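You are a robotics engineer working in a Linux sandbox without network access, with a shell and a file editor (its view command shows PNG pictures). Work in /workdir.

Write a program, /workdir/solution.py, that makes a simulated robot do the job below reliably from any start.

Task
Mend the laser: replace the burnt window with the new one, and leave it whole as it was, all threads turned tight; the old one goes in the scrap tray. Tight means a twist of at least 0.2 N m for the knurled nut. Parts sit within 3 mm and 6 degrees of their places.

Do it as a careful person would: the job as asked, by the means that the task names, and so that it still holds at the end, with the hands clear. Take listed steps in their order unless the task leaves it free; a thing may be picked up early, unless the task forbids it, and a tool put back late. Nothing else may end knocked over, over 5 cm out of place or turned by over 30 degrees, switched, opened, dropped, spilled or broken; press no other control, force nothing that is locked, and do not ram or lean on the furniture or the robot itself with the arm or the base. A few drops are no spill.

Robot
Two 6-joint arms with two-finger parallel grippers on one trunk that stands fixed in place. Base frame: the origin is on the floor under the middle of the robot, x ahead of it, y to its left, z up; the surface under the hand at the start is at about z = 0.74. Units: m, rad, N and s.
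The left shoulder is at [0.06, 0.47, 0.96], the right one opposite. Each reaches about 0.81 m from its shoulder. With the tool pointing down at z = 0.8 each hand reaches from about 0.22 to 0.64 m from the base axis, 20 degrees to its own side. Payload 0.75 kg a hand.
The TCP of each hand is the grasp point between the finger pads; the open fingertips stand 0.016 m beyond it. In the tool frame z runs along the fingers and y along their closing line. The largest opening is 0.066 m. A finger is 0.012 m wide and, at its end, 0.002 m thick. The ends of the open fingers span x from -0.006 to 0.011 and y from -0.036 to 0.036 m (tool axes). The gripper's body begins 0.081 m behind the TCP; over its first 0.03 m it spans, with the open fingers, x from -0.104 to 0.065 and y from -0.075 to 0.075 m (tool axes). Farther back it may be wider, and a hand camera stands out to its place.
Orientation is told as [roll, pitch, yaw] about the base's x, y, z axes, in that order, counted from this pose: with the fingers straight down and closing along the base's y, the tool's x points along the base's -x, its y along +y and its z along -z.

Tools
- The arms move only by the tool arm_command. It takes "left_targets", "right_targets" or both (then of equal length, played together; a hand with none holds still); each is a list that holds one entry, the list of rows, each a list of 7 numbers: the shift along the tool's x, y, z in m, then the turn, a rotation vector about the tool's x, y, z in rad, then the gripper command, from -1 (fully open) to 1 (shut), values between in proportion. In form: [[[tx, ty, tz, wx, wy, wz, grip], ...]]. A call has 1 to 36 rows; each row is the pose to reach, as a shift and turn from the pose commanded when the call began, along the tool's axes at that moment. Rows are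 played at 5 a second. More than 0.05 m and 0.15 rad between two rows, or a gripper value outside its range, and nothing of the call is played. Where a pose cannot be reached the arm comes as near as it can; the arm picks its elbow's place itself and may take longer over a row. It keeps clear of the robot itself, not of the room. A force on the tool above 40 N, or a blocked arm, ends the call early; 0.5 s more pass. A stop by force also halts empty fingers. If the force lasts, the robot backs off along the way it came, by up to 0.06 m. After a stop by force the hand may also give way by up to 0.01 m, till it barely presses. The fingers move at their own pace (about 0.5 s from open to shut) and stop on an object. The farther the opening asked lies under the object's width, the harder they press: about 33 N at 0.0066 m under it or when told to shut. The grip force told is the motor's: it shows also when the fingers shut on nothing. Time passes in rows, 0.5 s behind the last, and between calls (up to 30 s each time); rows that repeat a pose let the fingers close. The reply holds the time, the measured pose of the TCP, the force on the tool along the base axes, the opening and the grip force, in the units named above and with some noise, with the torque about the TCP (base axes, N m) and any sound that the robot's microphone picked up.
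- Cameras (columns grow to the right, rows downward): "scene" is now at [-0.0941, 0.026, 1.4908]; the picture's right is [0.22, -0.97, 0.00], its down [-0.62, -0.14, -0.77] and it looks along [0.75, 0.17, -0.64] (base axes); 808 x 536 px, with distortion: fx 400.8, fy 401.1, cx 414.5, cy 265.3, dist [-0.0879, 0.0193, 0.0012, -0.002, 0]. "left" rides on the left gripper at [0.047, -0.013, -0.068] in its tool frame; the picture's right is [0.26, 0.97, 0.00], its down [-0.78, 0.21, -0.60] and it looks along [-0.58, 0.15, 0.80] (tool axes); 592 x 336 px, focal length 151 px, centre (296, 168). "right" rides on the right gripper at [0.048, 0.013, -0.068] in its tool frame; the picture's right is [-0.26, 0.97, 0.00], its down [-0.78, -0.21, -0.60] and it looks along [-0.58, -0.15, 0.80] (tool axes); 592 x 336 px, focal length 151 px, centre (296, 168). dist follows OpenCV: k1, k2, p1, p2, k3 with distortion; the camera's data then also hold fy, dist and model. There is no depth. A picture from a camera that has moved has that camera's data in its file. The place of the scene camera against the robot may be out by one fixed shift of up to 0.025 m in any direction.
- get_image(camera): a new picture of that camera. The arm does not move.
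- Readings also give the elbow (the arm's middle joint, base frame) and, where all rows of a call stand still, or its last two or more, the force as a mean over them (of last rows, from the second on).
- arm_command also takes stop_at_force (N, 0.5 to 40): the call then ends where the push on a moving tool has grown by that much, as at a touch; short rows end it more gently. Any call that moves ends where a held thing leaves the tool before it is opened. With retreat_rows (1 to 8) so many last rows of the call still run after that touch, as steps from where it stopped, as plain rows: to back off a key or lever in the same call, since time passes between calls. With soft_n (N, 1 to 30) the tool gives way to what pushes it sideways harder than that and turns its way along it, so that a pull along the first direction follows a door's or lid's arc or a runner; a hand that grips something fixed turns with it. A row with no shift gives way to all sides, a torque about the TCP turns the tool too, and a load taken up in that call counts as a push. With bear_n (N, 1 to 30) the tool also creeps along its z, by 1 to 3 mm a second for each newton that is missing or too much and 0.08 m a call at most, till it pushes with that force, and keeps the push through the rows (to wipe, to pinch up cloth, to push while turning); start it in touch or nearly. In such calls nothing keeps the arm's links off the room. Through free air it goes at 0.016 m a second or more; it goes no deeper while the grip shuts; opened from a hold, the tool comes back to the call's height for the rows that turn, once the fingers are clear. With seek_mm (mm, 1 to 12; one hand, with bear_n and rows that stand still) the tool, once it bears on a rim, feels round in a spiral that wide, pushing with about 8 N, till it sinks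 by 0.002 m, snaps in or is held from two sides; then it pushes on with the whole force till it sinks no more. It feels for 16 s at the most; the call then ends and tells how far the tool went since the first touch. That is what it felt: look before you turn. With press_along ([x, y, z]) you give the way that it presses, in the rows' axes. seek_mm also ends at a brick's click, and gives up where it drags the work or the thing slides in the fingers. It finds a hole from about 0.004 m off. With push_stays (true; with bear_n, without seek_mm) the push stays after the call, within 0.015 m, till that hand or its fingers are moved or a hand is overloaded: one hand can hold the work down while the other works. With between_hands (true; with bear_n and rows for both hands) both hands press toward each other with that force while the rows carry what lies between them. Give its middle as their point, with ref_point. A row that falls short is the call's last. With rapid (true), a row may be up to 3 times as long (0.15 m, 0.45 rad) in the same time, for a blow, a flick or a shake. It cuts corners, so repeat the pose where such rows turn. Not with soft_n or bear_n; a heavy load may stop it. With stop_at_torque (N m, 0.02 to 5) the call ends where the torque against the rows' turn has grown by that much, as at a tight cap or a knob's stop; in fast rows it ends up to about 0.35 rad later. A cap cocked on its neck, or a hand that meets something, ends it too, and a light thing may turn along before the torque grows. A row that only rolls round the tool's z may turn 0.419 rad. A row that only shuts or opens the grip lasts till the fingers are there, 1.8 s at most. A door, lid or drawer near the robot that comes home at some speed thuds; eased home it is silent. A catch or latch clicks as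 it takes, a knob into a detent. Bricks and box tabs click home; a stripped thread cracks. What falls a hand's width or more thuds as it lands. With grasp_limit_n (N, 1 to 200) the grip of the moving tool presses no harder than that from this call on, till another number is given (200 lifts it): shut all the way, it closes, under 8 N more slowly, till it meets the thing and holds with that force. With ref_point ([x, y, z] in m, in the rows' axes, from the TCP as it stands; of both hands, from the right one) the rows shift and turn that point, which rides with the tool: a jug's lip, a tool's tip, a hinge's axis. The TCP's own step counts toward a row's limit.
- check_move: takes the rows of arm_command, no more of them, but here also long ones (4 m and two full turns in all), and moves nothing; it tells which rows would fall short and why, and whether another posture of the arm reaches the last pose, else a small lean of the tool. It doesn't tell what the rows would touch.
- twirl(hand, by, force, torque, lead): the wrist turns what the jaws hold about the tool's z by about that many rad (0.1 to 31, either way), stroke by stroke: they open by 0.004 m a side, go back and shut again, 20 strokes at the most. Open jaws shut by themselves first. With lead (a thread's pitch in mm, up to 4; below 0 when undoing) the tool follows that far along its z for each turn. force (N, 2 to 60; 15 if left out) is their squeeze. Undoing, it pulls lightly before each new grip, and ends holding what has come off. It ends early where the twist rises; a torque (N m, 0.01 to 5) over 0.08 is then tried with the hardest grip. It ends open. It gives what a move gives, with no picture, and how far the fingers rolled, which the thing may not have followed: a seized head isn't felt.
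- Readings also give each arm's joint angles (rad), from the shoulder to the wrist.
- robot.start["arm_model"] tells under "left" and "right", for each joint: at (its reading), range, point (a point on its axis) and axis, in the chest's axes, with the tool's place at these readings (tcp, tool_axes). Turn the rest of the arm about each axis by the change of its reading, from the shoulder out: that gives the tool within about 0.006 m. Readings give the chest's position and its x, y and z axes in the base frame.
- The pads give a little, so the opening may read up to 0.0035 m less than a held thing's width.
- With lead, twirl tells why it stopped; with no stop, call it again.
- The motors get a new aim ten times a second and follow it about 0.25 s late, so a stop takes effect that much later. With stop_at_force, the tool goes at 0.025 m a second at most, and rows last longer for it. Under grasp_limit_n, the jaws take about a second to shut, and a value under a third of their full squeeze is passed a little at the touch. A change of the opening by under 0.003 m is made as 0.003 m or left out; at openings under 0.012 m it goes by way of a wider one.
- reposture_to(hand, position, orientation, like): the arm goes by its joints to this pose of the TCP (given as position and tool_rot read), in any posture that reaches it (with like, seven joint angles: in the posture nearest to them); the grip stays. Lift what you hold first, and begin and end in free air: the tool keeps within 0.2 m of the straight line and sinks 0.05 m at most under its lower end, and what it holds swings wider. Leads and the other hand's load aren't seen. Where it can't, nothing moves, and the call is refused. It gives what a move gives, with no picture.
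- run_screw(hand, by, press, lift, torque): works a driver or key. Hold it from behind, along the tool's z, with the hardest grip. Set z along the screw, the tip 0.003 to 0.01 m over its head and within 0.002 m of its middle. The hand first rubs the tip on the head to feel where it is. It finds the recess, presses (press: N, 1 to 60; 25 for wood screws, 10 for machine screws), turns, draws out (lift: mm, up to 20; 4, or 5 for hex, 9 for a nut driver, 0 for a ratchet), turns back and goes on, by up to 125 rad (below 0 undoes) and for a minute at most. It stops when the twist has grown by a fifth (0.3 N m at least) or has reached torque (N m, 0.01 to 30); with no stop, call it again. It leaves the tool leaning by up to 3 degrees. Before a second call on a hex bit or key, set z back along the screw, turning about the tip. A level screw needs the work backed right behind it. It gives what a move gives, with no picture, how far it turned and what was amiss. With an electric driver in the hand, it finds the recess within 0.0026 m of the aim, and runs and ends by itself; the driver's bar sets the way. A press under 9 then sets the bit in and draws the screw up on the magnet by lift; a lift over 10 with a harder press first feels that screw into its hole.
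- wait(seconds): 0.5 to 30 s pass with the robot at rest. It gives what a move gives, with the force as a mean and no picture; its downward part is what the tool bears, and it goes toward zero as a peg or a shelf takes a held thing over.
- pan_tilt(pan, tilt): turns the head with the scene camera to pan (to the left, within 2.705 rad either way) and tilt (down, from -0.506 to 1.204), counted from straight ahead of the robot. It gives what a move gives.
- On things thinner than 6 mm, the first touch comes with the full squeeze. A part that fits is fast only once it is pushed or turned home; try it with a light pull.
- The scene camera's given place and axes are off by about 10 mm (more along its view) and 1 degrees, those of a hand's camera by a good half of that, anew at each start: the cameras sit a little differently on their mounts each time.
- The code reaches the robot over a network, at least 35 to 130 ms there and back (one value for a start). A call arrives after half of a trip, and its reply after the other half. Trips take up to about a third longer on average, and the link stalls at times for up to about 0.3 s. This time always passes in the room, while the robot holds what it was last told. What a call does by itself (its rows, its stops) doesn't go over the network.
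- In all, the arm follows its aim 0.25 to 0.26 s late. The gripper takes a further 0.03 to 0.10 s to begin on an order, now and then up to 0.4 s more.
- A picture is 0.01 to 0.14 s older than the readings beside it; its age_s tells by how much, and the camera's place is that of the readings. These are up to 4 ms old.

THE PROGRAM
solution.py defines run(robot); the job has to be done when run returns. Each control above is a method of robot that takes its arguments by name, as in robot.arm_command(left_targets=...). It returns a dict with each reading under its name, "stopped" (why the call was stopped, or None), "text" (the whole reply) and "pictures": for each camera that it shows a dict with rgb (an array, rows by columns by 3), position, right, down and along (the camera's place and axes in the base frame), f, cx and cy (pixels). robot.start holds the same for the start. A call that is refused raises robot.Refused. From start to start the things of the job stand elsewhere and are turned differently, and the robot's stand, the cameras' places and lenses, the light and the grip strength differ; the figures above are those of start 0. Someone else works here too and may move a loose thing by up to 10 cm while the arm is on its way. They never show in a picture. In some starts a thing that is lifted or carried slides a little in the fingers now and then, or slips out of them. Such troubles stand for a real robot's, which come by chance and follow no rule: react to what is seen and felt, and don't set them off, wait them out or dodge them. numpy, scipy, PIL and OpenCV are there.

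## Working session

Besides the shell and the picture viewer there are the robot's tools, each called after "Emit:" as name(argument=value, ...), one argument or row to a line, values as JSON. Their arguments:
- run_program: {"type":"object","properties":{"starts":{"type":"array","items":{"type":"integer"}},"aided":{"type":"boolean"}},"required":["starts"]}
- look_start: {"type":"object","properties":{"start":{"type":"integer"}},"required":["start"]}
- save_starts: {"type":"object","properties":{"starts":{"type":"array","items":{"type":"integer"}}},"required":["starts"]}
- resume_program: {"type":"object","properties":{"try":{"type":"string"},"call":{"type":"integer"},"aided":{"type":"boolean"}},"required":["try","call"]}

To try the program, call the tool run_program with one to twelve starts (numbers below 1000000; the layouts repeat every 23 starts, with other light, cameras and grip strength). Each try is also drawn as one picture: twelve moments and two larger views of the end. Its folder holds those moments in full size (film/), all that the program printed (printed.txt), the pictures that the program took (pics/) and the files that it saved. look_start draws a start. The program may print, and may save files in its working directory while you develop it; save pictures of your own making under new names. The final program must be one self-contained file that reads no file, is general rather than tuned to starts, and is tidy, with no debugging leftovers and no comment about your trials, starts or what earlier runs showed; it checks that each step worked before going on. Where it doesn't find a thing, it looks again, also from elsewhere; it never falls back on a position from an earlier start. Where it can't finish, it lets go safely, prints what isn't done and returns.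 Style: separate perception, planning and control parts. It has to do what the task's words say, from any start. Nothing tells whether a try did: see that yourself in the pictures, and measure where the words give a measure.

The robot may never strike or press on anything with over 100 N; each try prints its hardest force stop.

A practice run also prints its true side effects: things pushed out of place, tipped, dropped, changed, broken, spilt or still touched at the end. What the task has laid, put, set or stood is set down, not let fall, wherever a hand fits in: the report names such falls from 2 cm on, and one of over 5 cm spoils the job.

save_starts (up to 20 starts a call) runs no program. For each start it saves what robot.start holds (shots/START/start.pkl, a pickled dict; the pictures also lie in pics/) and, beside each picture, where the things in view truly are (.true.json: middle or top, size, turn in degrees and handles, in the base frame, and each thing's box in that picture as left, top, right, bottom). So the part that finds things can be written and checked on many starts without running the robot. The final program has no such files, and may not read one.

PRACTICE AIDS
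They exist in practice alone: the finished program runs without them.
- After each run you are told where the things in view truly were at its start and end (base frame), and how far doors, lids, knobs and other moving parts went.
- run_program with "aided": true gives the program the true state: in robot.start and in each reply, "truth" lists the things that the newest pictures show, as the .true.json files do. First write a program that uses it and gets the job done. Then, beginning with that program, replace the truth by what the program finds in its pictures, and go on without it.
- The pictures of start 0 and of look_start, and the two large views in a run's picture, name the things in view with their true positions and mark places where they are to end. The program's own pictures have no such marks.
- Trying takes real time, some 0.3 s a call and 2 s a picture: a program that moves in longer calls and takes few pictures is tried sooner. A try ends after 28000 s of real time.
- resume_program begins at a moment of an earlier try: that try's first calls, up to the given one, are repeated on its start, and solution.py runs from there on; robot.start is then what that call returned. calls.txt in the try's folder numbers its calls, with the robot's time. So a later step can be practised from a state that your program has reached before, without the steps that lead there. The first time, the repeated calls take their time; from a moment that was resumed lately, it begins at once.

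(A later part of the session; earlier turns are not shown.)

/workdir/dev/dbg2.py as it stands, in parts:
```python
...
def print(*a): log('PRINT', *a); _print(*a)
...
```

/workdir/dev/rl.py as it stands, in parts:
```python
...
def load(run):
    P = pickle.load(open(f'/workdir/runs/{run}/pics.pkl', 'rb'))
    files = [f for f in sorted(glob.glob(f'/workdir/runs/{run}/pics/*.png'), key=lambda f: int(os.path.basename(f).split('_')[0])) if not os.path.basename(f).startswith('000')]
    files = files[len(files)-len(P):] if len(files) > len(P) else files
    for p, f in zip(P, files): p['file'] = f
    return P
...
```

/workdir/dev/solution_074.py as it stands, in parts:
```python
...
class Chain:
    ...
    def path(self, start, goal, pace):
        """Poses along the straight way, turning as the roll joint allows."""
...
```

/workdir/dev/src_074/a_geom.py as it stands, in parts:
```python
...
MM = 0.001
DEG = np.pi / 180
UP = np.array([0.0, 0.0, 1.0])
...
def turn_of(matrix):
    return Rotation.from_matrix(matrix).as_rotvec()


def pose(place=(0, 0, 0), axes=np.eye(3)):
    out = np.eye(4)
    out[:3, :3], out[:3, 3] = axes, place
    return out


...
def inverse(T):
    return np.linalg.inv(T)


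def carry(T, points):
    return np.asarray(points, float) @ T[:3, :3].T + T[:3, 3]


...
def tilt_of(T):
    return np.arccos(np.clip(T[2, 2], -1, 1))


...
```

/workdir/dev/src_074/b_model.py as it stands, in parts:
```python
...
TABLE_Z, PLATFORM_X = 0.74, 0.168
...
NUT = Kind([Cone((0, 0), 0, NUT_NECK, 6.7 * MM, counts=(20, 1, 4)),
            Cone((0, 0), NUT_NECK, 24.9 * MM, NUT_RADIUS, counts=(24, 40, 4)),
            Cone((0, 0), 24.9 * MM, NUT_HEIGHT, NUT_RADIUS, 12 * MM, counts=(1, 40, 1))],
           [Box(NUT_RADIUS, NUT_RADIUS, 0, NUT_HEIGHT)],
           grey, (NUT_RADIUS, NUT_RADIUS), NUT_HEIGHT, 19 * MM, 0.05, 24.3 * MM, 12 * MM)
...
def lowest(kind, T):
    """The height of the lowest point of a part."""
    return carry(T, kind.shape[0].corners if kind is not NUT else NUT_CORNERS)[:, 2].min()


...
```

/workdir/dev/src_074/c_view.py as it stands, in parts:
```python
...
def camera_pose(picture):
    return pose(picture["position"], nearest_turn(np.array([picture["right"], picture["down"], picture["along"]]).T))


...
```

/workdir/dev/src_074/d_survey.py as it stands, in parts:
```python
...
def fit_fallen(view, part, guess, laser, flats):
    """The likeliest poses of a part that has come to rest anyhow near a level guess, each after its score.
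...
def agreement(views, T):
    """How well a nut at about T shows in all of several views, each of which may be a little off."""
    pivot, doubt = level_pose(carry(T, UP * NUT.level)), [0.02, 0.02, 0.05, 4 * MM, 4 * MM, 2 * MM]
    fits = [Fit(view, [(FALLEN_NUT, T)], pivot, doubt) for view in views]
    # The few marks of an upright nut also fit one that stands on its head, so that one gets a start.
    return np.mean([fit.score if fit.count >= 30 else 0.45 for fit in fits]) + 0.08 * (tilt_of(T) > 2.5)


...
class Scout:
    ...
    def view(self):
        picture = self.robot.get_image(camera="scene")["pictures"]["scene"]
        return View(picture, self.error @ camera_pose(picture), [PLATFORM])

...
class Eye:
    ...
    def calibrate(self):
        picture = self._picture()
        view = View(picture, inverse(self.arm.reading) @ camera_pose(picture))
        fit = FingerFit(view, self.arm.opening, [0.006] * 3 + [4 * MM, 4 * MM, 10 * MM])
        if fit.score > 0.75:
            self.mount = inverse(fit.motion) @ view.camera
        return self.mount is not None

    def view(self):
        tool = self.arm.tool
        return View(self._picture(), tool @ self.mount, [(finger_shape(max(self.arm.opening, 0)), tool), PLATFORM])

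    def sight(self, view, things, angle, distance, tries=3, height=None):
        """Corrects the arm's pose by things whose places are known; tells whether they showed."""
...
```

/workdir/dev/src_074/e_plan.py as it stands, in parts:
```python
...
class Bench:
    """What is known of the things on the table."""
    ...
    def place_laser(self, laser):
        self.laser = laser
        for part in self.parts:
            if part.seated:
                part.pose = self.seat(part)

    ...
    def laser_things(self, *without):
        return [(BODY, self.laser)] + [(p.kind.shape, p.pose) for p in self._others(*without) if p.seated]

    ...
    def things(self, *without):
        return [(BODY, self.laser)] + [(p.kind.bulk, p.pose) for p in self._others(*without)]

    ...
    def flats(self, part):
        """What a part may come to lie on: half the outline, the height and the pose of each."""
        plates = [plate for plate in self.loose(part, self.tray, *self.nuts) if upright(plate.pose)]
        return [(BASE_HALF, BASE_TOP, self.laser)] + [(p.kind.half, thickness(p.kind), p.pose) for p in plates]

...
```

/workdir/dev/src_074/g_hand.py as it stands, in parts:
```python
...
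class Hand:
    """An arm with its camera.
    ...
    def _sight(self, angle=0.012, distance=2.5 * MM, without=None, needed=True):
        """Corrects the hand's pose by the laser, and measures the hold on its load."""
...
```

Emit:
run_program(
  starts=[485,495,496,497,498,499,500,501,502,503,504,505],
)

```text
start 485: the program ran to its end; ended at 3060 s after 1354 calls; force stops 0; side effects: none; picture: runs/075_start485/film.png
truly, at the start (base frame, m): new window middle [0.322, -0.173, 0.75], turned 57.0 degrees; air jet block middle [0.443, 0.01, 0.84], turned -90.0 degrees; copper nozzle middle [0.443, 0.01, 0.865], turned -90.0 degrees; knurled nut middle [0.443, 0.058, 0.868], turned -90.0 degrees; knurled nut middle [0.443, -0.038, 0.868], turned -90.0 degrees; burnt window middle [0.443, 0.01, 0.826], turned -90.0 degrees; scrap tray top [0.448, 0.28, 0.744], turned -90.0 degrees; clean pad middle [0.318, -0.115, 0.742], turned -92.0 degrees; scrap tray middle [0.448, 0.28, 0.755], turned -90.0 degrees; leaflet middle [0.713, -0.078, 0.873], turned -93.0 degrees
truly, at the end (base frame, m): new window middle [0.444, 0.009, 0.826], turned 90.0 degrees; air jet block middle [0.444, 0.009, 0.84], turned -90.0 degrees; copper nozzle middle [0.444, 0.009, 0.865], turned -90.0 degrees; knurled nut middle [0.369, 0.138, 0.752], turned -102.0 degrees; knurled nut middle [0.431, -0.136, 0.753], turned -166.0 degrees; burnt window middle [0.45, 0.281, 0.75], turned -89.0 degrees; scrap tray top [0.448, 0.28, 0.744], turned -90.0 degrees; scrap tray middle [0.448, 0.28, 0.755], turned -90.0 degrees; clean pad middle [0.319, -0.115, 0.742], turned -92.0 degrees
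Could not yet put on the nozzle: it slipped out of the fingers.
Could not yet screw the left nut tight: it slipped out of the fingers.
Could not yet screw the left nut tight: the left nut is not where it was.
Could not yet screw the left nut tight: no hand can get at the left nut.
Could not yet screw the left nut tight: no hand can get at the left nut.
Could not yet screw the left nut tight: the left nut is not where it was.
Could not yet screw the left nut tight: the left nut is not where it was.
Could not yet screw the left nut tight: the left nut is not where it was.
Stopped: something lies under the left nut. Not done: screw the left nut tight; screw the right nut tight; leave the burnt window in the scrap tray.
While clearing away: something lies under the left nut.

start 495: the program ran to its end; ended at 2472 s after 1349 calls; force stops 0; side effects: none; picture: runs/075_start495/film.png
truly, at the start (base frame, m): new window middle [0.542, -0.178, 0.75], turned -111.0 degrees; air jet block middle [0.443, 0.01, 0.84], turned -90.0 degrees; copper nozzle middle [0.443, 0.01, 0.865], turned -90.0 degrees; knurled nut middle [0.443, 0.058, 0.868], turned -90.0 degrees; knurled nut middle [0.443, -0.038, 0.868], turned -90.0 degrees; burnt window middle [0.443, 0.01, 0.826], turned -90.0 degrees; scrap tray top [0.448, 0.28, 0.744], turned -90.0 degrees; scrap tray middle [0.448, 0.28, 0.755], turned -90.0 degrees; clean pad middle [0.533, -0.239, 0.742], turned -77.0 degrees
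truly, at the end (base frame, m): new window middle [0.311, -0.028, 0.746], turned -91.0 degrees; air jet block middle [0.188, -0.019, 0.747], turned -124.0 degrees; copper nozzle middle [0.331, 0.316, 0.758], turned -92.0 degrees; knurled nut middle [0.382, 0.127, 0.753], turned 102.0 degrees; knurled nut middle [0.431, -0.137, 0.753], turned -167.0 degrees; burnt window middle [0.443, 0.01, 0.826], turned -90.0 degrees; scrap tray top [0.448, 0.28, 0.744], turned -90.0 degrees; scrap tray middle [0.448, 0.28, 0.755], turned -90.0 degrees; clean pad middle [0.533, -0.239, 0.742], turned -77.0 degrees
Could not yet take off the air jet block: it slipped out of the fingers.
Could not yet move the new window out of the way: there is no room for the new window.
Could not yet take off the air jet block: no hand gets a hold of the air jet block.
Could not yet move the new window out of the way: there is no room for the new window.
Could not yet take off the air jet block: no hand gets a hold of the air jet block.
Could not yet move the new window out of the way: there is no room for the new window.
Could not yet take off the air jet block: no hand gets a hold of the air jet block.
Could not yet move the new window out of the way: there is no room for the new window.
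Could not yet take off the air jet block: no hand gets a hold of the air jet block.
Could not yet move the new window out of the way: there is no room for the new window.
Could not yet move the new window out of the way: it slipped out of the fingers.
Could not yet move the new window out of the way: there is no room for the new window.
Could not yet take off the air jet block: no hand gets a hold of the air jet block.
Could not yet move the new window out of the way: there is no room for the new window.
Could not yet take off the air jet block: no hand gets a hold of the air jet block.
Could not yet move the new window out of the way: there is no room for the new window.
Stopped: no hand gets a hold of the air jet block. Not done: take off the air jet block; put the burnt window into the scrap tray; put on the new window; put on the air jet block; put on the nozzle; screw the left nut tight; screw the right nut tight; leave the burnt window in the scrap tray.

start 496: the program ran to its end; ended at 1310 s after 751 calls; force stops 0; side effects: none; picture: runs/075_start496/film.png
truly, at the start (base frame, m): new window middle [0.403, -0.287, 0.75], turned 90.0 degrees; air jet block middle [0.443, 0.01, 0.84], turned -90.0 degrees; copper nozzle middle [0.443, 0.01, 0.865], turned -90.0 degrees; knurled nut middle [0.443, 0.058, 0.868], turned -90.0 degrees; knurled nut middle [0.443, -0.038, 0.868], turned -90.0 degrees; burnt window middle [0.443, 0.01, 0.826], turned -90.0 degrees; scrap tray top [0.448, 0.28, 0.744], turned -90.0 degrees; scrap tray middle [0.448, 0.28, 0.755], turned -90.0 degrees; clean pad middle [0.362, -0.259, 0.742], turned -77.0 degrees; leaflet middle [0.697, -0.018, 0.873], turned -74.0 degrees
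truly, at the end (base frame, m): new window middle [0.442, 0.01, 0.826], turned 90.0 degrees; air jet block middle [0.444, 0.01, 0.84], turned -90.0 degrees; copper nozzle middle [0.444, 0.009, 0.865], turned -90.0 degrees; knurled nut middle [0.443, 0.058, 0.868], turned 32.0 degrees; knurled nut middle [0.443, -0.038, 0.868], turned -8.0 degrees; burnt window middle [0.45, 0.28, 0.75], turned -91.0 degrees; scrap tray top [0.448, 0.28, 0.744], turned -90.0 degrees; clean pad middle [0.361, -0.259, 0.742], turned -77.0 degrees; scrap tray middle [0.448, 0.28, 0.755], turned -90.0 degrees
The left nut is tight at 0.43 N m.
The right nut is tight at 0.52 N m.
The laser is mended, and the burnt window lies in the scrap tray.

start 497: the program ran to its end; ended at 1665 s after 895 calls; force stops 0; side effects: none; picture: runs/075_start497/film.png
truly, at the start (base frame, m): new window middle [0.549, -0.061, 0.749], turned -98.0 degrees; air jet block middle [0.493, 0.11, 0.84], turned -90.0 degrees; copper nozzle middle [0.493, 0.11, 0.865], turned -90.0 degrees; knurled nut middle [0.493, 0.158, 0.868], turned -90.0 degrees; knurled nut middle [0.493, 0.062, 0.868], turned -90.0 degrees; burnt window middle [0.493, 0.11, 0.826], turned -90.0 degrees; scrap tray top [0.498, 0.38, 0.744], turned -90.0 degrees; clean pad middle [0.488, -0.13, 0.742], turned -92.0 degrees; scrap tray middle [0.498, 0.38, 0.755], turned -90.0 degrees
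truly, at the end (base frame, m): new window middle [0.494, 0.109, 0.826], turned -90.0 degrees; air jet block middle [0.494, 0.109, 0.84], turned -90.0 degrees; copper nozzle middle [0.494, 0.109, 0.865], turned -90.0 degrees; knurled nut middle [0.493, 0.158, 0.868], turned 27.0 degrees; knurled nut middle [0.493, 0.062, 0.868], turned 59.0 degrees; burnt window middle [0.499, 0.384, 0.75], turned -90.0 degrees; scrap tray top [0.498, 0.38, 0.744], turned -90.0 degrees; scrap tray middle [0.498, 0.38, 0.755], turned -90.0 degrees
Could not yet put on the new window: the new window is not where it was.
Could not yet screw the left nut tight: no hand can get at the left nut.
The left nut is tight at 0.47 N m.
The right nut is tight at 0.45 N m.
The laser is mended, and the burnt window lies in the scrap tray.

start 498: the program ran to its end; ended at 1376 s after 732 calls; force stops 0; side effects: none; picture: runs/075_start498/film.png
truly, at the start (base frame, m): new window middle [0.423, -0.186, 0.749], turned 14.0 degrees; air jet block middle [0.443, 0.01, 0.84], turned -90.0 degrees; copper nozzle middle [0.443, 0.01, 0.865], turned -90.0 degrees; knurled nut middle [0.443, 0.058, 0.868], turned -90.0 degrees; knurled nut middle [0.443, -0.038, 0.868], turned -90.0 degrees; burnt window middle [0.443, 0.01, 0.826], turned -90.0 degrees; scrap tray top [0.448, 0.28, 0.744], turned -90.0 degrees; scrap tray middle [0.448, 0.28, 0.755], turned -90.0 degrees; clean pad middle [0.394, -0.285, 0.742], turned -125.0 degrees
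truly, at the end (base frame, m): new window middle [0.443, 0.009, 0.826], turned 90.0 degrees; air jet block middle [0.444, 0.009, 0.84], turned -90.0 degrees; copper nozzle middle [0.444, 0.009, 0.865], turned -90.0 degrees; knurled nut middle [0.443, 0.058, 0.868], turned 25.0 degrees; knurled nut middle [0.443, -0.038, 0.868], turned -140.0 degrees; burnt window middle [0.451, 0.28, 0.75], turned -90.0 degrees; scrap tray top [0.448, 0.28, 0.744], turned -90.0 degrees; clean pad middle [0.394, -0.285, 0.742], turned -125.0 degrees; scrap tray middle [0.448, 0.28, 0.755], turned -90.0 degrees
The left nut is tight at 0.48 N m.
The right nut is tight at 0.49 N m.
The laser is mended, and the burnt window lies in the scrap tray.

start 499: the program ran to its end; ended at 1464 s after 807 calls; force stops 1, the hardest at 40 N; side effects: none; picture: runs/075_start499/film.png
truly, at the start (base frame, m): new window middle [0.306, -0.217, 0.746], turned -38.0 degrees; air jet block middle [0.443, 0.01, 0.84], turned -90.0 degrees; copper nozzle middle [0.443, 0.01, 0.865], turned -90.0 degrees; knurled nut middle [0.443, 0.058, 0.868], turned -90.0 degrees; knurled nut middle [0.443, -0.038, 0.868], turned -90.0 degrees; burnt window middle [0.443, 0.01, 0.826], turned -90.0 degrees; scrap tray top [0.448, 0.28, 0.744], turned -90.0 degrees; clean pad middle [0.428, -0.24, 0.742], turned -90.0 degrees; scrap tray middle [0.448, 0.28, 0.755], turned -90.0 degrees
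truly, at the end (base frame, m): new window middle [0.444, 0.009, 0.826], turned -90.0 degrees; air jet block middle [0.444, 0.009, 0.84], turned -90.0 degrees; copper nozzle middle [0.444, 0.009, 0.865], turned -90.0 degrees; knurled nut middle [0.443, 0.058, 0.868], turned 25.0 degrees; knurled nut middle [0.443, -0.038, 0.868], turned 12.0 degrees; burnt window middle [0.452, 0.282, 0.75], turned -89.0 degrees; scrap tray top [0.448, 0.28, 0.744], turned -90.0 degrees; scrap tray middle [0.448, 0.28, 0.755], turned -90.0 degrees; clean pad middle [0.428, -0.24, 0.742], turned -90.0 degrees
Could not yet lay the new window ready: it slipped out of the fingers.
The left nut is tight at 0.48 N m.
Could not yet screw the right nut tight: the right arm did not get through.
The right nut is tight at 0.46 N m.
The laser is mended, and the burnt window lies in the scrap tray.

start 500: the program ran to its end; ended at 1342 s after 760 calls; force stops 0; side effects: none; picture: runs/075_start500/film.png
truly, at the start (base frame, m): new window middle [0.321, -0.063, 0.75], turned 114.0 degrees; air jet block middle [0.443, 0.01, 0.84], turned -90.0 degrees; copper nozzle middle [0.443, 0.01, 0.865], turned -90.0 degrees; knurled nut middle [0.443, 0.058, 0.868], turned -90.0 degrees; knurled nut middle [0.443, -0.038, 0.868], turned -90.0 degrees; burnt window middle [0.443, 0.01, 0.826], turned -90.0 degrees; scrap tray top [0.448, 0.28, 0.744], turned -90.0 degrees; clean pad middle [0.321, -0.112, 0.742], turned -89.0 degrees; scrap tray middle [0.448, 0.28, 0.755], turned -90.0 degrees
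truly, at the end (base frame, m): new window middle [0.442, 0.009, 0.826], turned 90.0 degrees; air jet block middle [0.443, 0.009, 0.84], turned -90.0 degrees; copper nozzle middle [0.444, 0.009, 0.865], turned -90.0 degrees; knurled nut middle [0.443, 0.058, 0.868], turned 33.0 degrees; knurled nut middle [0.443, -0.038, 0.868], turned 13.0 degrees; burnt window middle [0.451, 0.278, 0.75], turned -90.0 degrees; scrap tray top [0.448, 0.281, 0.744], turned -90.0 degrees; scrap tray middle [0.448, 0.281, 0.755], turned -90.0 degrees; clean pad middle [0.321, -0.112, 0.742], turned -89.0 degrees
The left nut is tight at 0.46 N m.
The right nut is tight at 0.47 N m.
The laser is mended, and the burnt window lies in the scrap tray.

start 501: the program ran to its end; ended at 1317 s after 736 calls; force stops 0; side effects: none; picture: runs/075_start501/film.png
truly, at the start (base frame, m): new window middle [0.302, -0.156, 0.746], turned -136.0 degrees; air jet block middle [0.443, 0.01, 0.84], turned -90.0 degrees; copper nozzle middle [0.443, 0.01, 0.865], turned -90.0 degrees; knurled nut middle [0.443, 0.058, 0.868], turned -90.0 degrees; knurled nut middle [0.443, -0.038, 0.868], turned -90.0 degrees; burnt window middle [0.443, 0.01, 0.826], turned -90.0 degrees; scrap tray top [0.448, 0.28, 0.744], turned -90.0 degrees; clean pad middle [0.428, -0.24, 0.742], turned -90.0 degrees; scrap tray middle [0.448, 0.28, 0.755], turned -90.0 degrees
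truly, at the end (base frame, m): new window middle [0.443, 0.009, 0.826], turned 90.0 degrees; air jet block middle [0.442, 0.011, 0.84], turned -90.0 degrees; copper nozzle middle [0.444, 0.009, 0.865], turned -90.0 degrees; knurled nut middle [0.443, 0.058, 0.868], turned 12.0 degrees; knurled nut middle [0.443, -0.038, 0.868], turned 32.0 degrees; burnt window middle [0.45, 0.281, 0.75], turned -90.0 degrees; scrap tray top [0.448, 0.28, 0.744], turned -90.0 degrees; scrap tray middle [0.448, 0.28, 0.755], turned -90.0 degrees; clean pad middle [0.428, -0.24, 0.742], turned -90.0 degrees
The left nut is tight at 0.48 N m.
The right nut is tight at 0.46 N m.
The laser is mended, and the burnt window lies in the scrap tray.

start 502: the program ran to its end; ended at 1505 s after 842 calls; force stops 0; side effects: none; picture: runs/075_start502/film.png
truly, at the start (base frame, m): new window middle [0.292, -0.016, 0.746], turned -58.0 degrees; air jet block middle [0.443, 0.01, 0.84], turned -90.0 degrees; copper nozzle middle [0.443, 0.01, 0.865], turned -90.0 degrees; knurled nut middle [0.443, 0.058, 0.868], turned -90.0 degrees; knurled nut middle [0.443, -0.038, 0.868], turned -90.0 degrees; burnt window middle [0.443, 0.01, 0.826], turned -90.0 degrees; scrap tray top [0.448, 0.28, 0.744], turned -90.0 degrees; clean pad middle [0.428, -0.24, 0.742], turned -90.0 degrees; scrap tray middle [0.448, 0.28, 0.755], turned -90.0 degrees
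truly, at the end (base frame, m): new window middle [0.444, 0.01, 0.826], turned 90.0 degrees; air jet block middle [0.444, 0.009, 0.84], turned -90.0 degrees; copper nozzle middle [0.444, 0.01, 0.865], turned -90.0 degrees; knurled nut middle [0.443, 0.058, 0.868], turned 28.0 degrees; knurled nut middle [0.443, -0.038, 0.868], turned 31.0 degrees; burnt window middle [0.449, 0.281, 0.75], turned -90.0 degrees; scrap tray top [0.448, 0.28, 0.744], turned -90.0 degrees; scrap tray middle [0.448, 0.28, 0.755], turned -90.0 degrees; clean pad middle [0.428, -0.24, 0.742], turned -90.0 degrees
Could not yet put on the air jet block: the air jet block is not where it was.
The left nut is tight at 0.44 N m.
The right nut is tight at 0.47 N m.
The laser is mended, and the burnt window lies in the scrap tray.

start 503: the program ran to its end; ended at 2859 s after 1128 calls; force stops 0; side effects: none; picture: runs/075_start503/film.png
truly, at the start (base frame, m): new window middle [0.312, -0.013, 0.746], turned -138.0 degrees; air jet block middle [0.443, 0.11, 0.84], turned -90.0 degrees; copper nozzle middle [0.443, 0.11, 0.865], turned -90.0 degrees; knurled nut middle [0.443, 0.158, 0.868], turned -90.0 degrees; knurled nut middle [0.443, 0.062, 0.868], turned -90.0 degrees; burnt window middle [0.443, 0.11, 0.826], turned -90.0 degrees; scrap tray top [0.448, 0.38, 0.744], turned -90.0 degrees; clean pad middle [0.428, -0.14, 0.742], turned -90.0 degrees; leaflet middle [0.684, -0.012, 0.873], turned -92.0 degrees
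truly, at the end (base frame, m): new window middle [0.314, 0.448, 0.746], turned -135.0 degrees; air jet block middle [0.443, 0.109, 0.84], turned -89.0 degrees; copper nozzle middle [0.377, 0.065, 0.802], turned -167.0 degrees; knurled nut middle [0.502, 0.249, 0.753], turned 97.0 degrees; knurled nut middle [0.271, 0.158, 0.753], turned 108.0 degrees; burnt window middle [0.443, 0.109, 0.826], turned -89.0 degrees; scrap tray top [0.448, 0.38, 0.744], turned -90.0 degrees; scrap tray middle [0.448, 0.38, 0.755], turned -90.0 degrees; clean pad middle [0.428, -0.14, 0.742], turned -90.0 degrees
Could not yet take off the nozzle: it slipped out of the fingers.
Could not yet take off the nozzle: no hand can get at the nozzle.
Could not yet take off the nozzle: no hand can get at the nozzle.
Could not yet take off the nozzle: no hand can get at the nozzle.
Could not yet take off the nozzle: the nozzle is not where it was.
Could not yet take off the nozzle: the nozzle is nowhere to be seen.
Could not yet take off the nozzle: no hand can get at the nozzle.
Stopped: the nozzle is nowhere to be seen. Not done: take off the nozzle; take off the air jet block; put the burnt window into the scrap tray; put on the new window; put on the air jet block; put on the nozzle; screw the left nut tight; screw the right nut tight; leave the burnt window in the scrap tray.

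start 504: the program ran to its end; ended at 1414 s after 746 calls; force stops 0; side effects: none; picture: runs/075_start504/film.png
truly, at the start (base frame, m): new window middle [0.333, -0.001, 0.75], turned -123.0 degrees; air jet block middle [0.493, 0.11, 0.84], turned -90.0 degrees; copper nozzle middle [0.493, 0.11, 0.865], turned -90.0 degrees; knurled nut middle [0.493, 0.158, 0.868], turned -90.0 degrees; knurled nut middle [0.493, 0.062, 0.868], turned -90.0 degrees; burnt window middle [0.493, 0.11, 0.826], turned -90.0 degrees; scrap tray top [0.498, 0.38, 0.744], turned -90.0 degrees; clean pad middle [0.337, -0.055, 0.742], turned -94.0 degrees; scrap tray middle [0.498, 0.38, 0.755], turned -90.0 degrees
truly, at the end (base frame, m): new window middle [0.494, 0.109, 0.826], turned -90.0 degrees; air jet block middle [0.494, 0.109, 0.84], turned -90.0 degrees; copper nozzle middle [0.494, 0.109, 0.865], turned -90.0 degrees; knurled nut middle [0.493, 0.158, 0.868], turned 79.0 degrees; knurled nut middle [0.493, 0.062, 0.868], turned 22.0 degrees; burnt window middle [0.5, 0.381, 0.75], turned -91.0 degrees; scrap tray top [0.498, 0.38, 0.744], turned -90.0 degrees; scrap tray middle [0.498, 0.38, 0.755], turned -90.0 degrees
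Could not yet screw the left nut tight: the left nut is not where it was.
The left nut is tight at 0.47 N m.
The right nut is tight at 0.47 N m.
The laser is mended, and the burnt window lies in the scrap tray.

start 505: the program ran to its end; ended at 1496 s after 801 calls; force stops 0; side effects: none; picture: runs/075_start505/film.png
truly, at the start (base frame, m): new window middle [0.438, -0.294, 0.75], turned 135.0 degrees; air jet block middle [0.443, 0.01, 0.84], turned -90.0 degrees; copper nozzle middle [0.443, 0.01, 0.865], turned -90.0 degrees; knurled nut middle [0.443, 0.058, 0.868], turned -90.0 degrees; knurled nut middle [0.443, -0.038, 0.868], turned -90.0 degrees; burnt window middle [0.443, 0.01, 0.826], turned -90.0 degrees; scrap tray top [0.448, 0.28, 0.744], turned -90.0 degrees; scrap tray middle [0.448, 0.28, 0.755], turned -90.0 degrees; clean pad middle [0.409, -0.257, 0.742], turned -104.0 degrees
truly, at the end (base frame, m): new window middle [0.444, 0.009, 0.826], turned 90.0 degrees; air jet block middle [0.444, 0.009, 0.84], turned -90.0 degrees; copper nozzle middle [0.444, 0.009, 0.865], turned -90.0 degrees; knurled nut middle [0.443, 0.058, 0.868], turned 28.0 degrees; knurled nut middle [0.443, -0.038, 0.868], turned 30.0 degrees; burnt window middle [0.449, 0.282, 0.75], turned -89.0 degrees; scrap tray top [0.448, 0.28, 0.744], turned -90.0 degrees; clean pad middle [0.408, -0.257, 0.742], turned -104.0 degrees; scrap tray middle [0.448, 0.28, 0.755], turned -90.0 degrees
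Could not yet put on the new window: the new window is not where it was.
The left nut is tight at 0.51 N m.
The right nut is tight at 0.46 N m.
The laser is mended, and the burnt window lies in the scrap tray.
```

```bash
cd /workdir; for s in 485 495 503; do echo $s; ls runs/075_start$s/pics | grep scene.png | sort -n | tr '\n' ' '; echo; done; python3 - <<'E'
from PIL import Image, ImageDraw
import glob,os
W=Image.new('RGB',(1600,1080))
for k,s in enumerate((485,495,503)):
    fs=sorted(glob.glob(f'/workdir/runs/075_start{s}/pics/*_scene.png'),key=lambda f:int(os.path.basename(f).split('_')[0]))
    im=Image.open(fs[-1]).convert('RGB').crop((130,200,630,420)).resize((800,352),Image.BICUBIC); W.paste(im,(0,360*k))
    im=Image.open(fs[{485:len(fs)//2,495:10,503:10}[s]]).convert('RGB').crop((130,200,630,420)).resize((800,352),Image.BICUBIC); W.paste(im,(800,360*k))
W.save('/tmp/a.png')
E
```

```text
485
000_scene.png 008_scene.png 064_scene.png 065_scene.png 101_scene.png 102_scene.png 211_scene.png 329_scene.png 377_scene.png 474_scene.png 531_scene.png 583_scene.png 590_scene.png 591_scene.png 592_scene.png 607_scene.png 646_scene.png 705_scene.png 713_scene.png 714_scene.png 738_scene.png 757_scene.png 758_scene.png 822_scene.png 837_scene.png 838_scene.png 978_scene.png 991_scene.png 992_scene.png 1116_scene.png 1137_scene.png 1138_scene.png 1284_scene.png 1308_scene.png 1309_scene.png 1332_scene.png 1369_scene.png 1370_scene.png 1390_scene.png 
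495
000_scene.png 008_scene.png 063_scene.png 064_scene.png 102_scene.png 103_scene.png 206_scene.png 317_scene.png 355_scene.png 387_scene.png 388_scene.png 396_scene.png 412_scene.png 523_scene.png 524_scene.png 525_scene.png 526_scene.png 543_scene.png 652_scene.png 653_scene.png 654_scene.png 655_scene.png 671_scene.png 776_scene.png 777_scene.png 778_scene.png 779_scene.png 798_scene.png 910_scene.png 911_scene.png 912_scene.png 913_scene.png 930_scene.png 999_scene.png 1000_scene.png 1001_scene.png 1002_scene.png 1003_scene.png 1046_scene.png 1098_scene.png 1154_scene.png 1155_scene.png 1156_scene.png 1157_scene.png 1175_scene.png 1289_scene.png 1290_scene.png 1291_scene.png 1292_scene.png 1307_scene.png 
503
000_scene.png 016_scene.png 064_scene.png 065_scene.png 066_scene.png 067_scene.png 157_scene.png 249_scene.png 274_scene.png 275_scene.png 317_scene.png 318_scene.png 358_scene.png 409_scene.png 410_scene.png 520_scene.png 521_scene.png 554_scene.png 573_scene.png 574_scene.png 662_scene.png 663_scene.png 702_scene.png 721_scene.png 722_scene.png 830_scene.png 831_scene.png 869_scene.png 897_scene.png 898_scene.png 994_scene.png 995_scene.png 1084_scene.png 1085_scene.png 1101_scene.png 1102_scene.png 
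```

View /tmp/a.png

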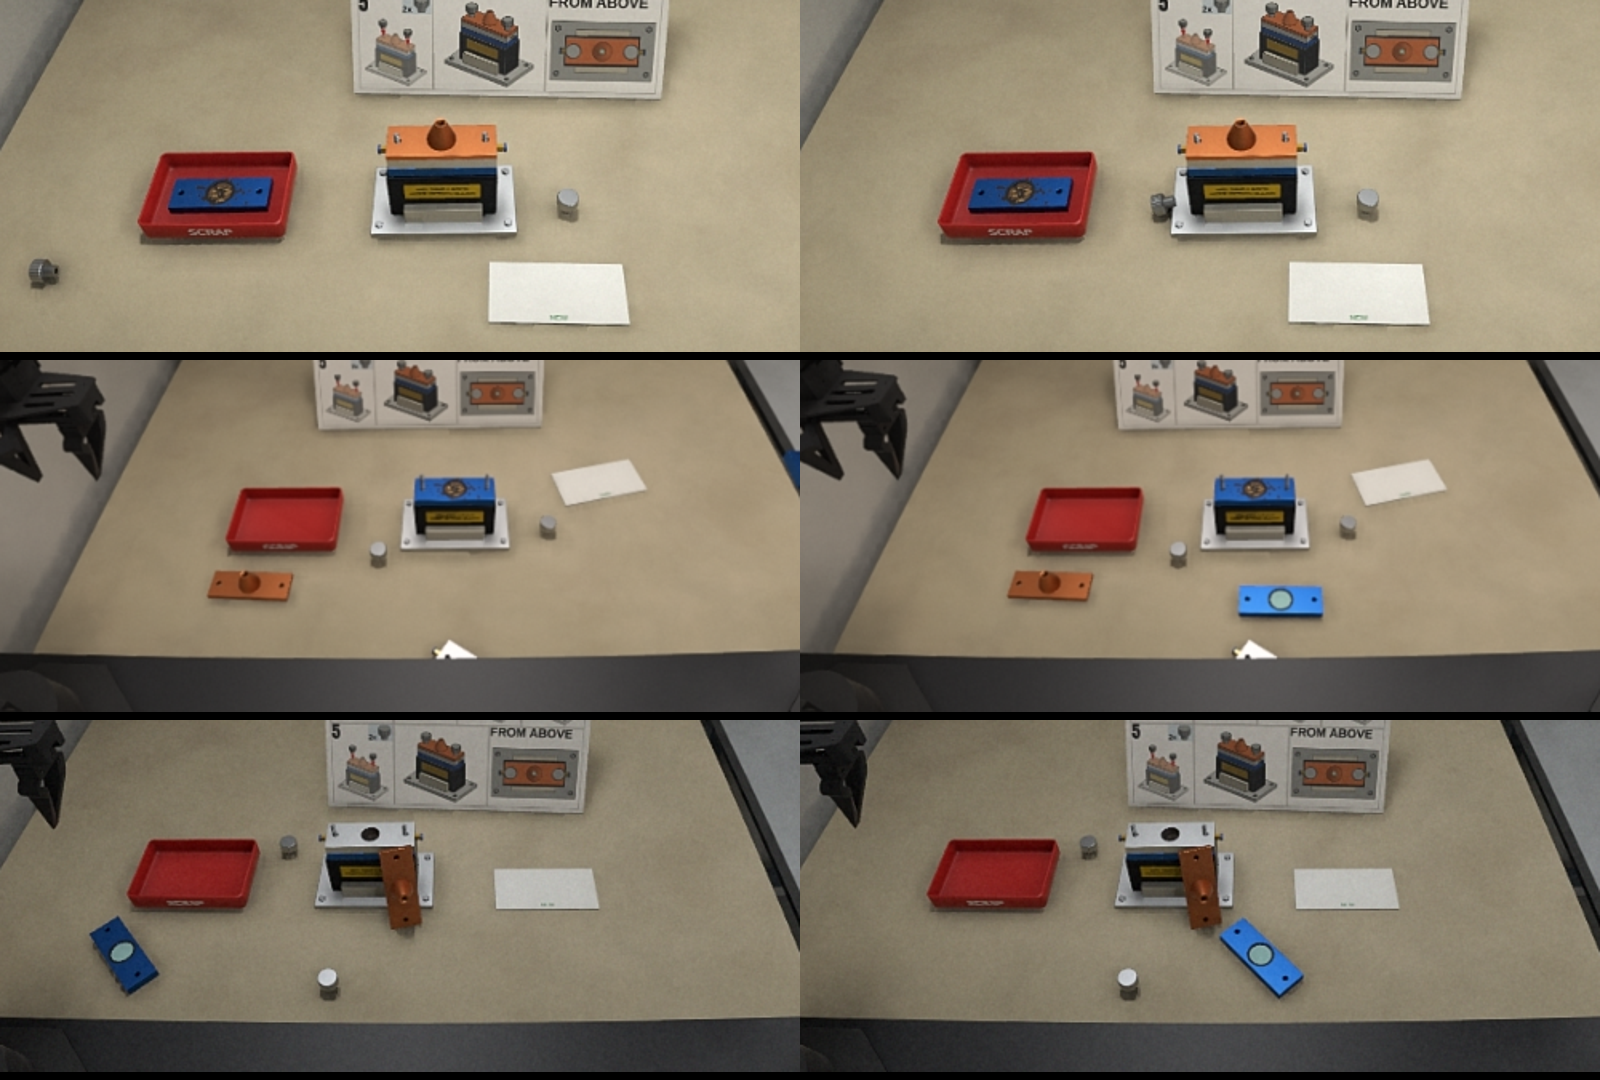

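```bash
cd /workdir; cat > /tmp/sheet2.py <<'E'
import glob,os,json,sys
import numpy as np
from PIL import Image, ImageDraw
run,lo,hi=sys.argv[1],int(sys.argv[2]),int(sys.argv[3]); out=sys.argv[4]
fs=sorted(glob.glob(f'runs/{run}/pics/*.png'),key=lambda f:int(os.path.basename(f).split('_')[0]))
sel=[f for f in fs if lo<=int(os.path.basename(f).split('_')[0])<=hi]
ims=[]
for f in sel[:48]:
    j=json.load(open(f[:-3]+'json')); p=np.round(np.array(j['position'])*1000).astype(int)
    im=Image.open(f).convert('RGB')
    im=im.crop((150,200,550,420)).resize((200,170)) if 'scene' in f else im.crop((196,60,396,230))
    ImageDraw.Draw(im).text((3,3),os.path.basename(f)[:-4]+' %d %d %d'%tuple(p),fill=(255,255,0)); ims.append(im)
W=Image.new('RGB',(200*8,170*((len(ims)+7)//8)))
for k,i in enumerate(ims): W.paste(i,(200*(k%8),170*(k//8)))
W.save(out); print(len(sel), os.path.basename(sel[:48][-1]))
E
python3 /tmp/sheet2.py 075_start485 700 1400 /tmp/a.png
```

```text
126 972_left.png
```

View /tmp/a.png

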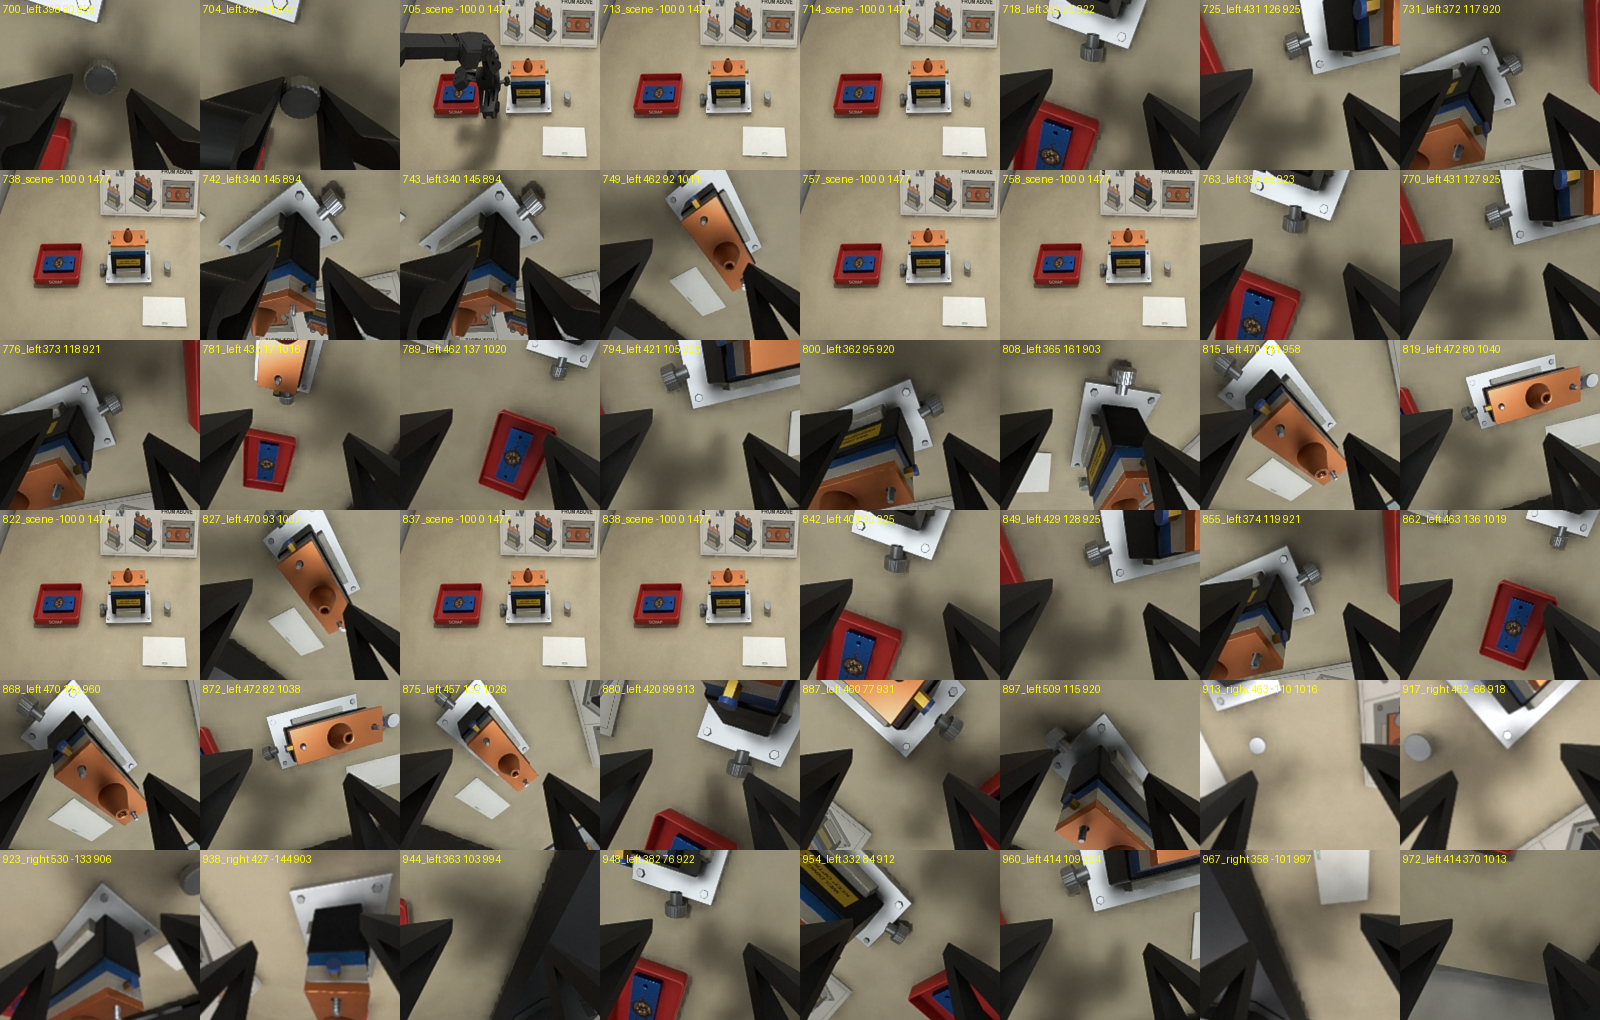

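```bash
cd /workdir; python3 /tmp/sheet2.py 075_start485 1100 1420 /tmp/a.png; cat > /tmp/r485b.py <<'E'
exec(open('/workdir/dev/rl.py').read())
import time
start=pickle.load(open('/workdir/shots/485/start.pkl','rb'))
fs=sorted(glob.glob('/workdir/runs/075_start485/pics/*_left.png'),key=lambda f:int(os.path.basename(f).split('_')[0]))
F={int(os.path.basename(f).split('_')[0]):f for f in fs}
class R:
    start=start; Refused=KeyError
    def get_image(s,camera): return dict(pictures={camera:s.p})
r=R(); b=Bench(); h=Hand(r,'left',b)
nom=inverse(h.arm.reading)@camera_pose(start['pictures']['left'])
def at(n,op):
    r.p=dict(json.load(open(F[n][:-3]+'json')),rgb=np.array(Image.open(F[n]).convert('RGB')))
    h.arm.reading=camera_pose(r.p)@inverse(nom); h.arm.opening=op
ns=sorted(F); at(ns[1],0.0661); print(ns[:4],h.eye.calibrate())
b.burnt.seated=False; b.new.seated=True
for n_ in b.nuts: n_.seated=False; n_.pose=None
b.burnt.pose=None
b.place_laser(pose((0.443,0.01,0.74)))
nut=b.nuts[0]
at(749,0.0661)
for k in range(3):
    v=h.eye.view(); print(h.eye.sight(v,b.laser_things(),0.05,0.009,tries=20), h.arm.offset*1000, turn_of(h.arm.twist)/DEG)
def desc(T): return 'mid %s tilt %.0f az %.0f low %.1f'%(carry(T,UP*0.019)*1000,tilt_of(T)/DEG,np.arctan2(T[1,2],T[0,2])/DEG,(lowest(NUT,T)-TABLE_Z)*1000)
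if __name__=='__main__':
  for seq in ((718,725,731),(763,770,776),(842,849,855)):
    views=[];fits=[]
    for n in seq:
        at(n,0.0661); v=h._sight(0.01,6*MM,needed=False); v.screens+=b.things(nut); views.append(v)
        found=fit_fallen(v,nut,pose((0.425,0.105,0.74)),b.laser,b.flats(nut))
        fits+=found
        print(n,[('%.2f'%s,desc(T)) for s,T in found[:2]])
        best=max(((agreement(views,T),T) for s,T in fits),key=lambda f:f[0],default=None)
        if best: print('   best %.2f'%best[0],desc(best[1]))
E
time python3 /tmp/r485b.py
```

```text
61 1351_left.png
[0, 27, 46, 48] True
True [-5.14 -1.25  0.8 ] [-2.99  1.67 -3.68]
True [-5.13 -1.21  0.81] [-3.    1.67 -3.71]
True [-5.11 -1.16  0.83] [-3.01  1.68 -3.71]
718 [('0.52', 'mid [407.3   87.85 761.7 ] tilt 90 az 90 low 9.1'), ('0.47', 'mid [401.04  68.91 763.21] tilt 90 az 179 low 10.6')]
   best 0.51 mid [407.3   87.85 761.7 ] tilt 90 az 90 low 9.1
725 [('0.44', 'mid [412.97  73.95 763.1 ] tilt 90 az 161 low 10.5'), ('0.43', 'mid [415.55  86.9  759.55] tilt 90 az -10 low 6.9')]
   best 0.45 mid [401.04  68.91 763.21] tilt 90 az 179 low 10.6
731 [('0.47', 'mid [410.64  84.45 762.09] tilt 90 az -1 low 9.5'), ('0.45', 'mid [404.56  78.18 762.79] tilt 90 az -92 low 10.1')]
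   best 0.45 mid [408.46  76.87 763.95] tilt 65 az 58 low 9.9
763 [('0.51', 'mid [400.83  68.92 763.9 ] tilt 89 az -180 low 11.2'), ('0.49', 'mid [404.75  75.41 761.77] tilt 90 az -74 low 9.2')]
   best 0.55 mid [406.89  87.26 761.9 ] tilt 90 az 90 low 9.3
770 [('0.46', 'mid [416.85  85.94 761.17] tilt 90 az -19 low 8.6'), ('0.44', 'mid [415.38  86.69 761.6 ] tilt 65 az -7 low 7.4')]
   best 0.49 mid [406.89  87.26 761.9 ] tilt 90 az 90 low 9.3
776 [('0.48', 'mid [410.59  84.26 762.83] tilt 90 az 1 low 10.2'), ('0.45', 'mid [404.37  88.27 761.41] tilt 89 az 89 low 8.8')]
   best 0.47 mid [406.89  87.26 761.9 ] tilt 90 az 90 low 9.3
842 [('0.50', 'mid [407.06  87.55 761.87] tilt 90 az 90 low 9.3'), ('0.46', 'mid [408.2   76.48 763.96] tilt 65 az 59 low 9.9')]
   best 0.51 mid [407.06  87.55 761.87] tilt 90 az 90 low 9.3
849 [('0.48', 'mid [415.56  86.6  759.82] tilt 90 az -12 low 7.2'), ('0.47', 'mid [417.47  93.52 761.1 ] tilt 90 az -165 low 8.5')]
   best 0.49 mid [417.47  93.52 761.1 ] tilt 90 az -165 low 8.5
855 [('0.49', 'mid [410.66  84.48 762.31] tilt 89 az 1 low 9.7'), ('0.43', 'mid [398.3   84.26 760.42] tilt 92 az -178 low 7.6')]
   best 0.45 mid [408.2   76.48 763.96] tilt 65 az 59 low 9.9
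real	0m28.760s
user	0m30.123s
sys	0m0.264s
```

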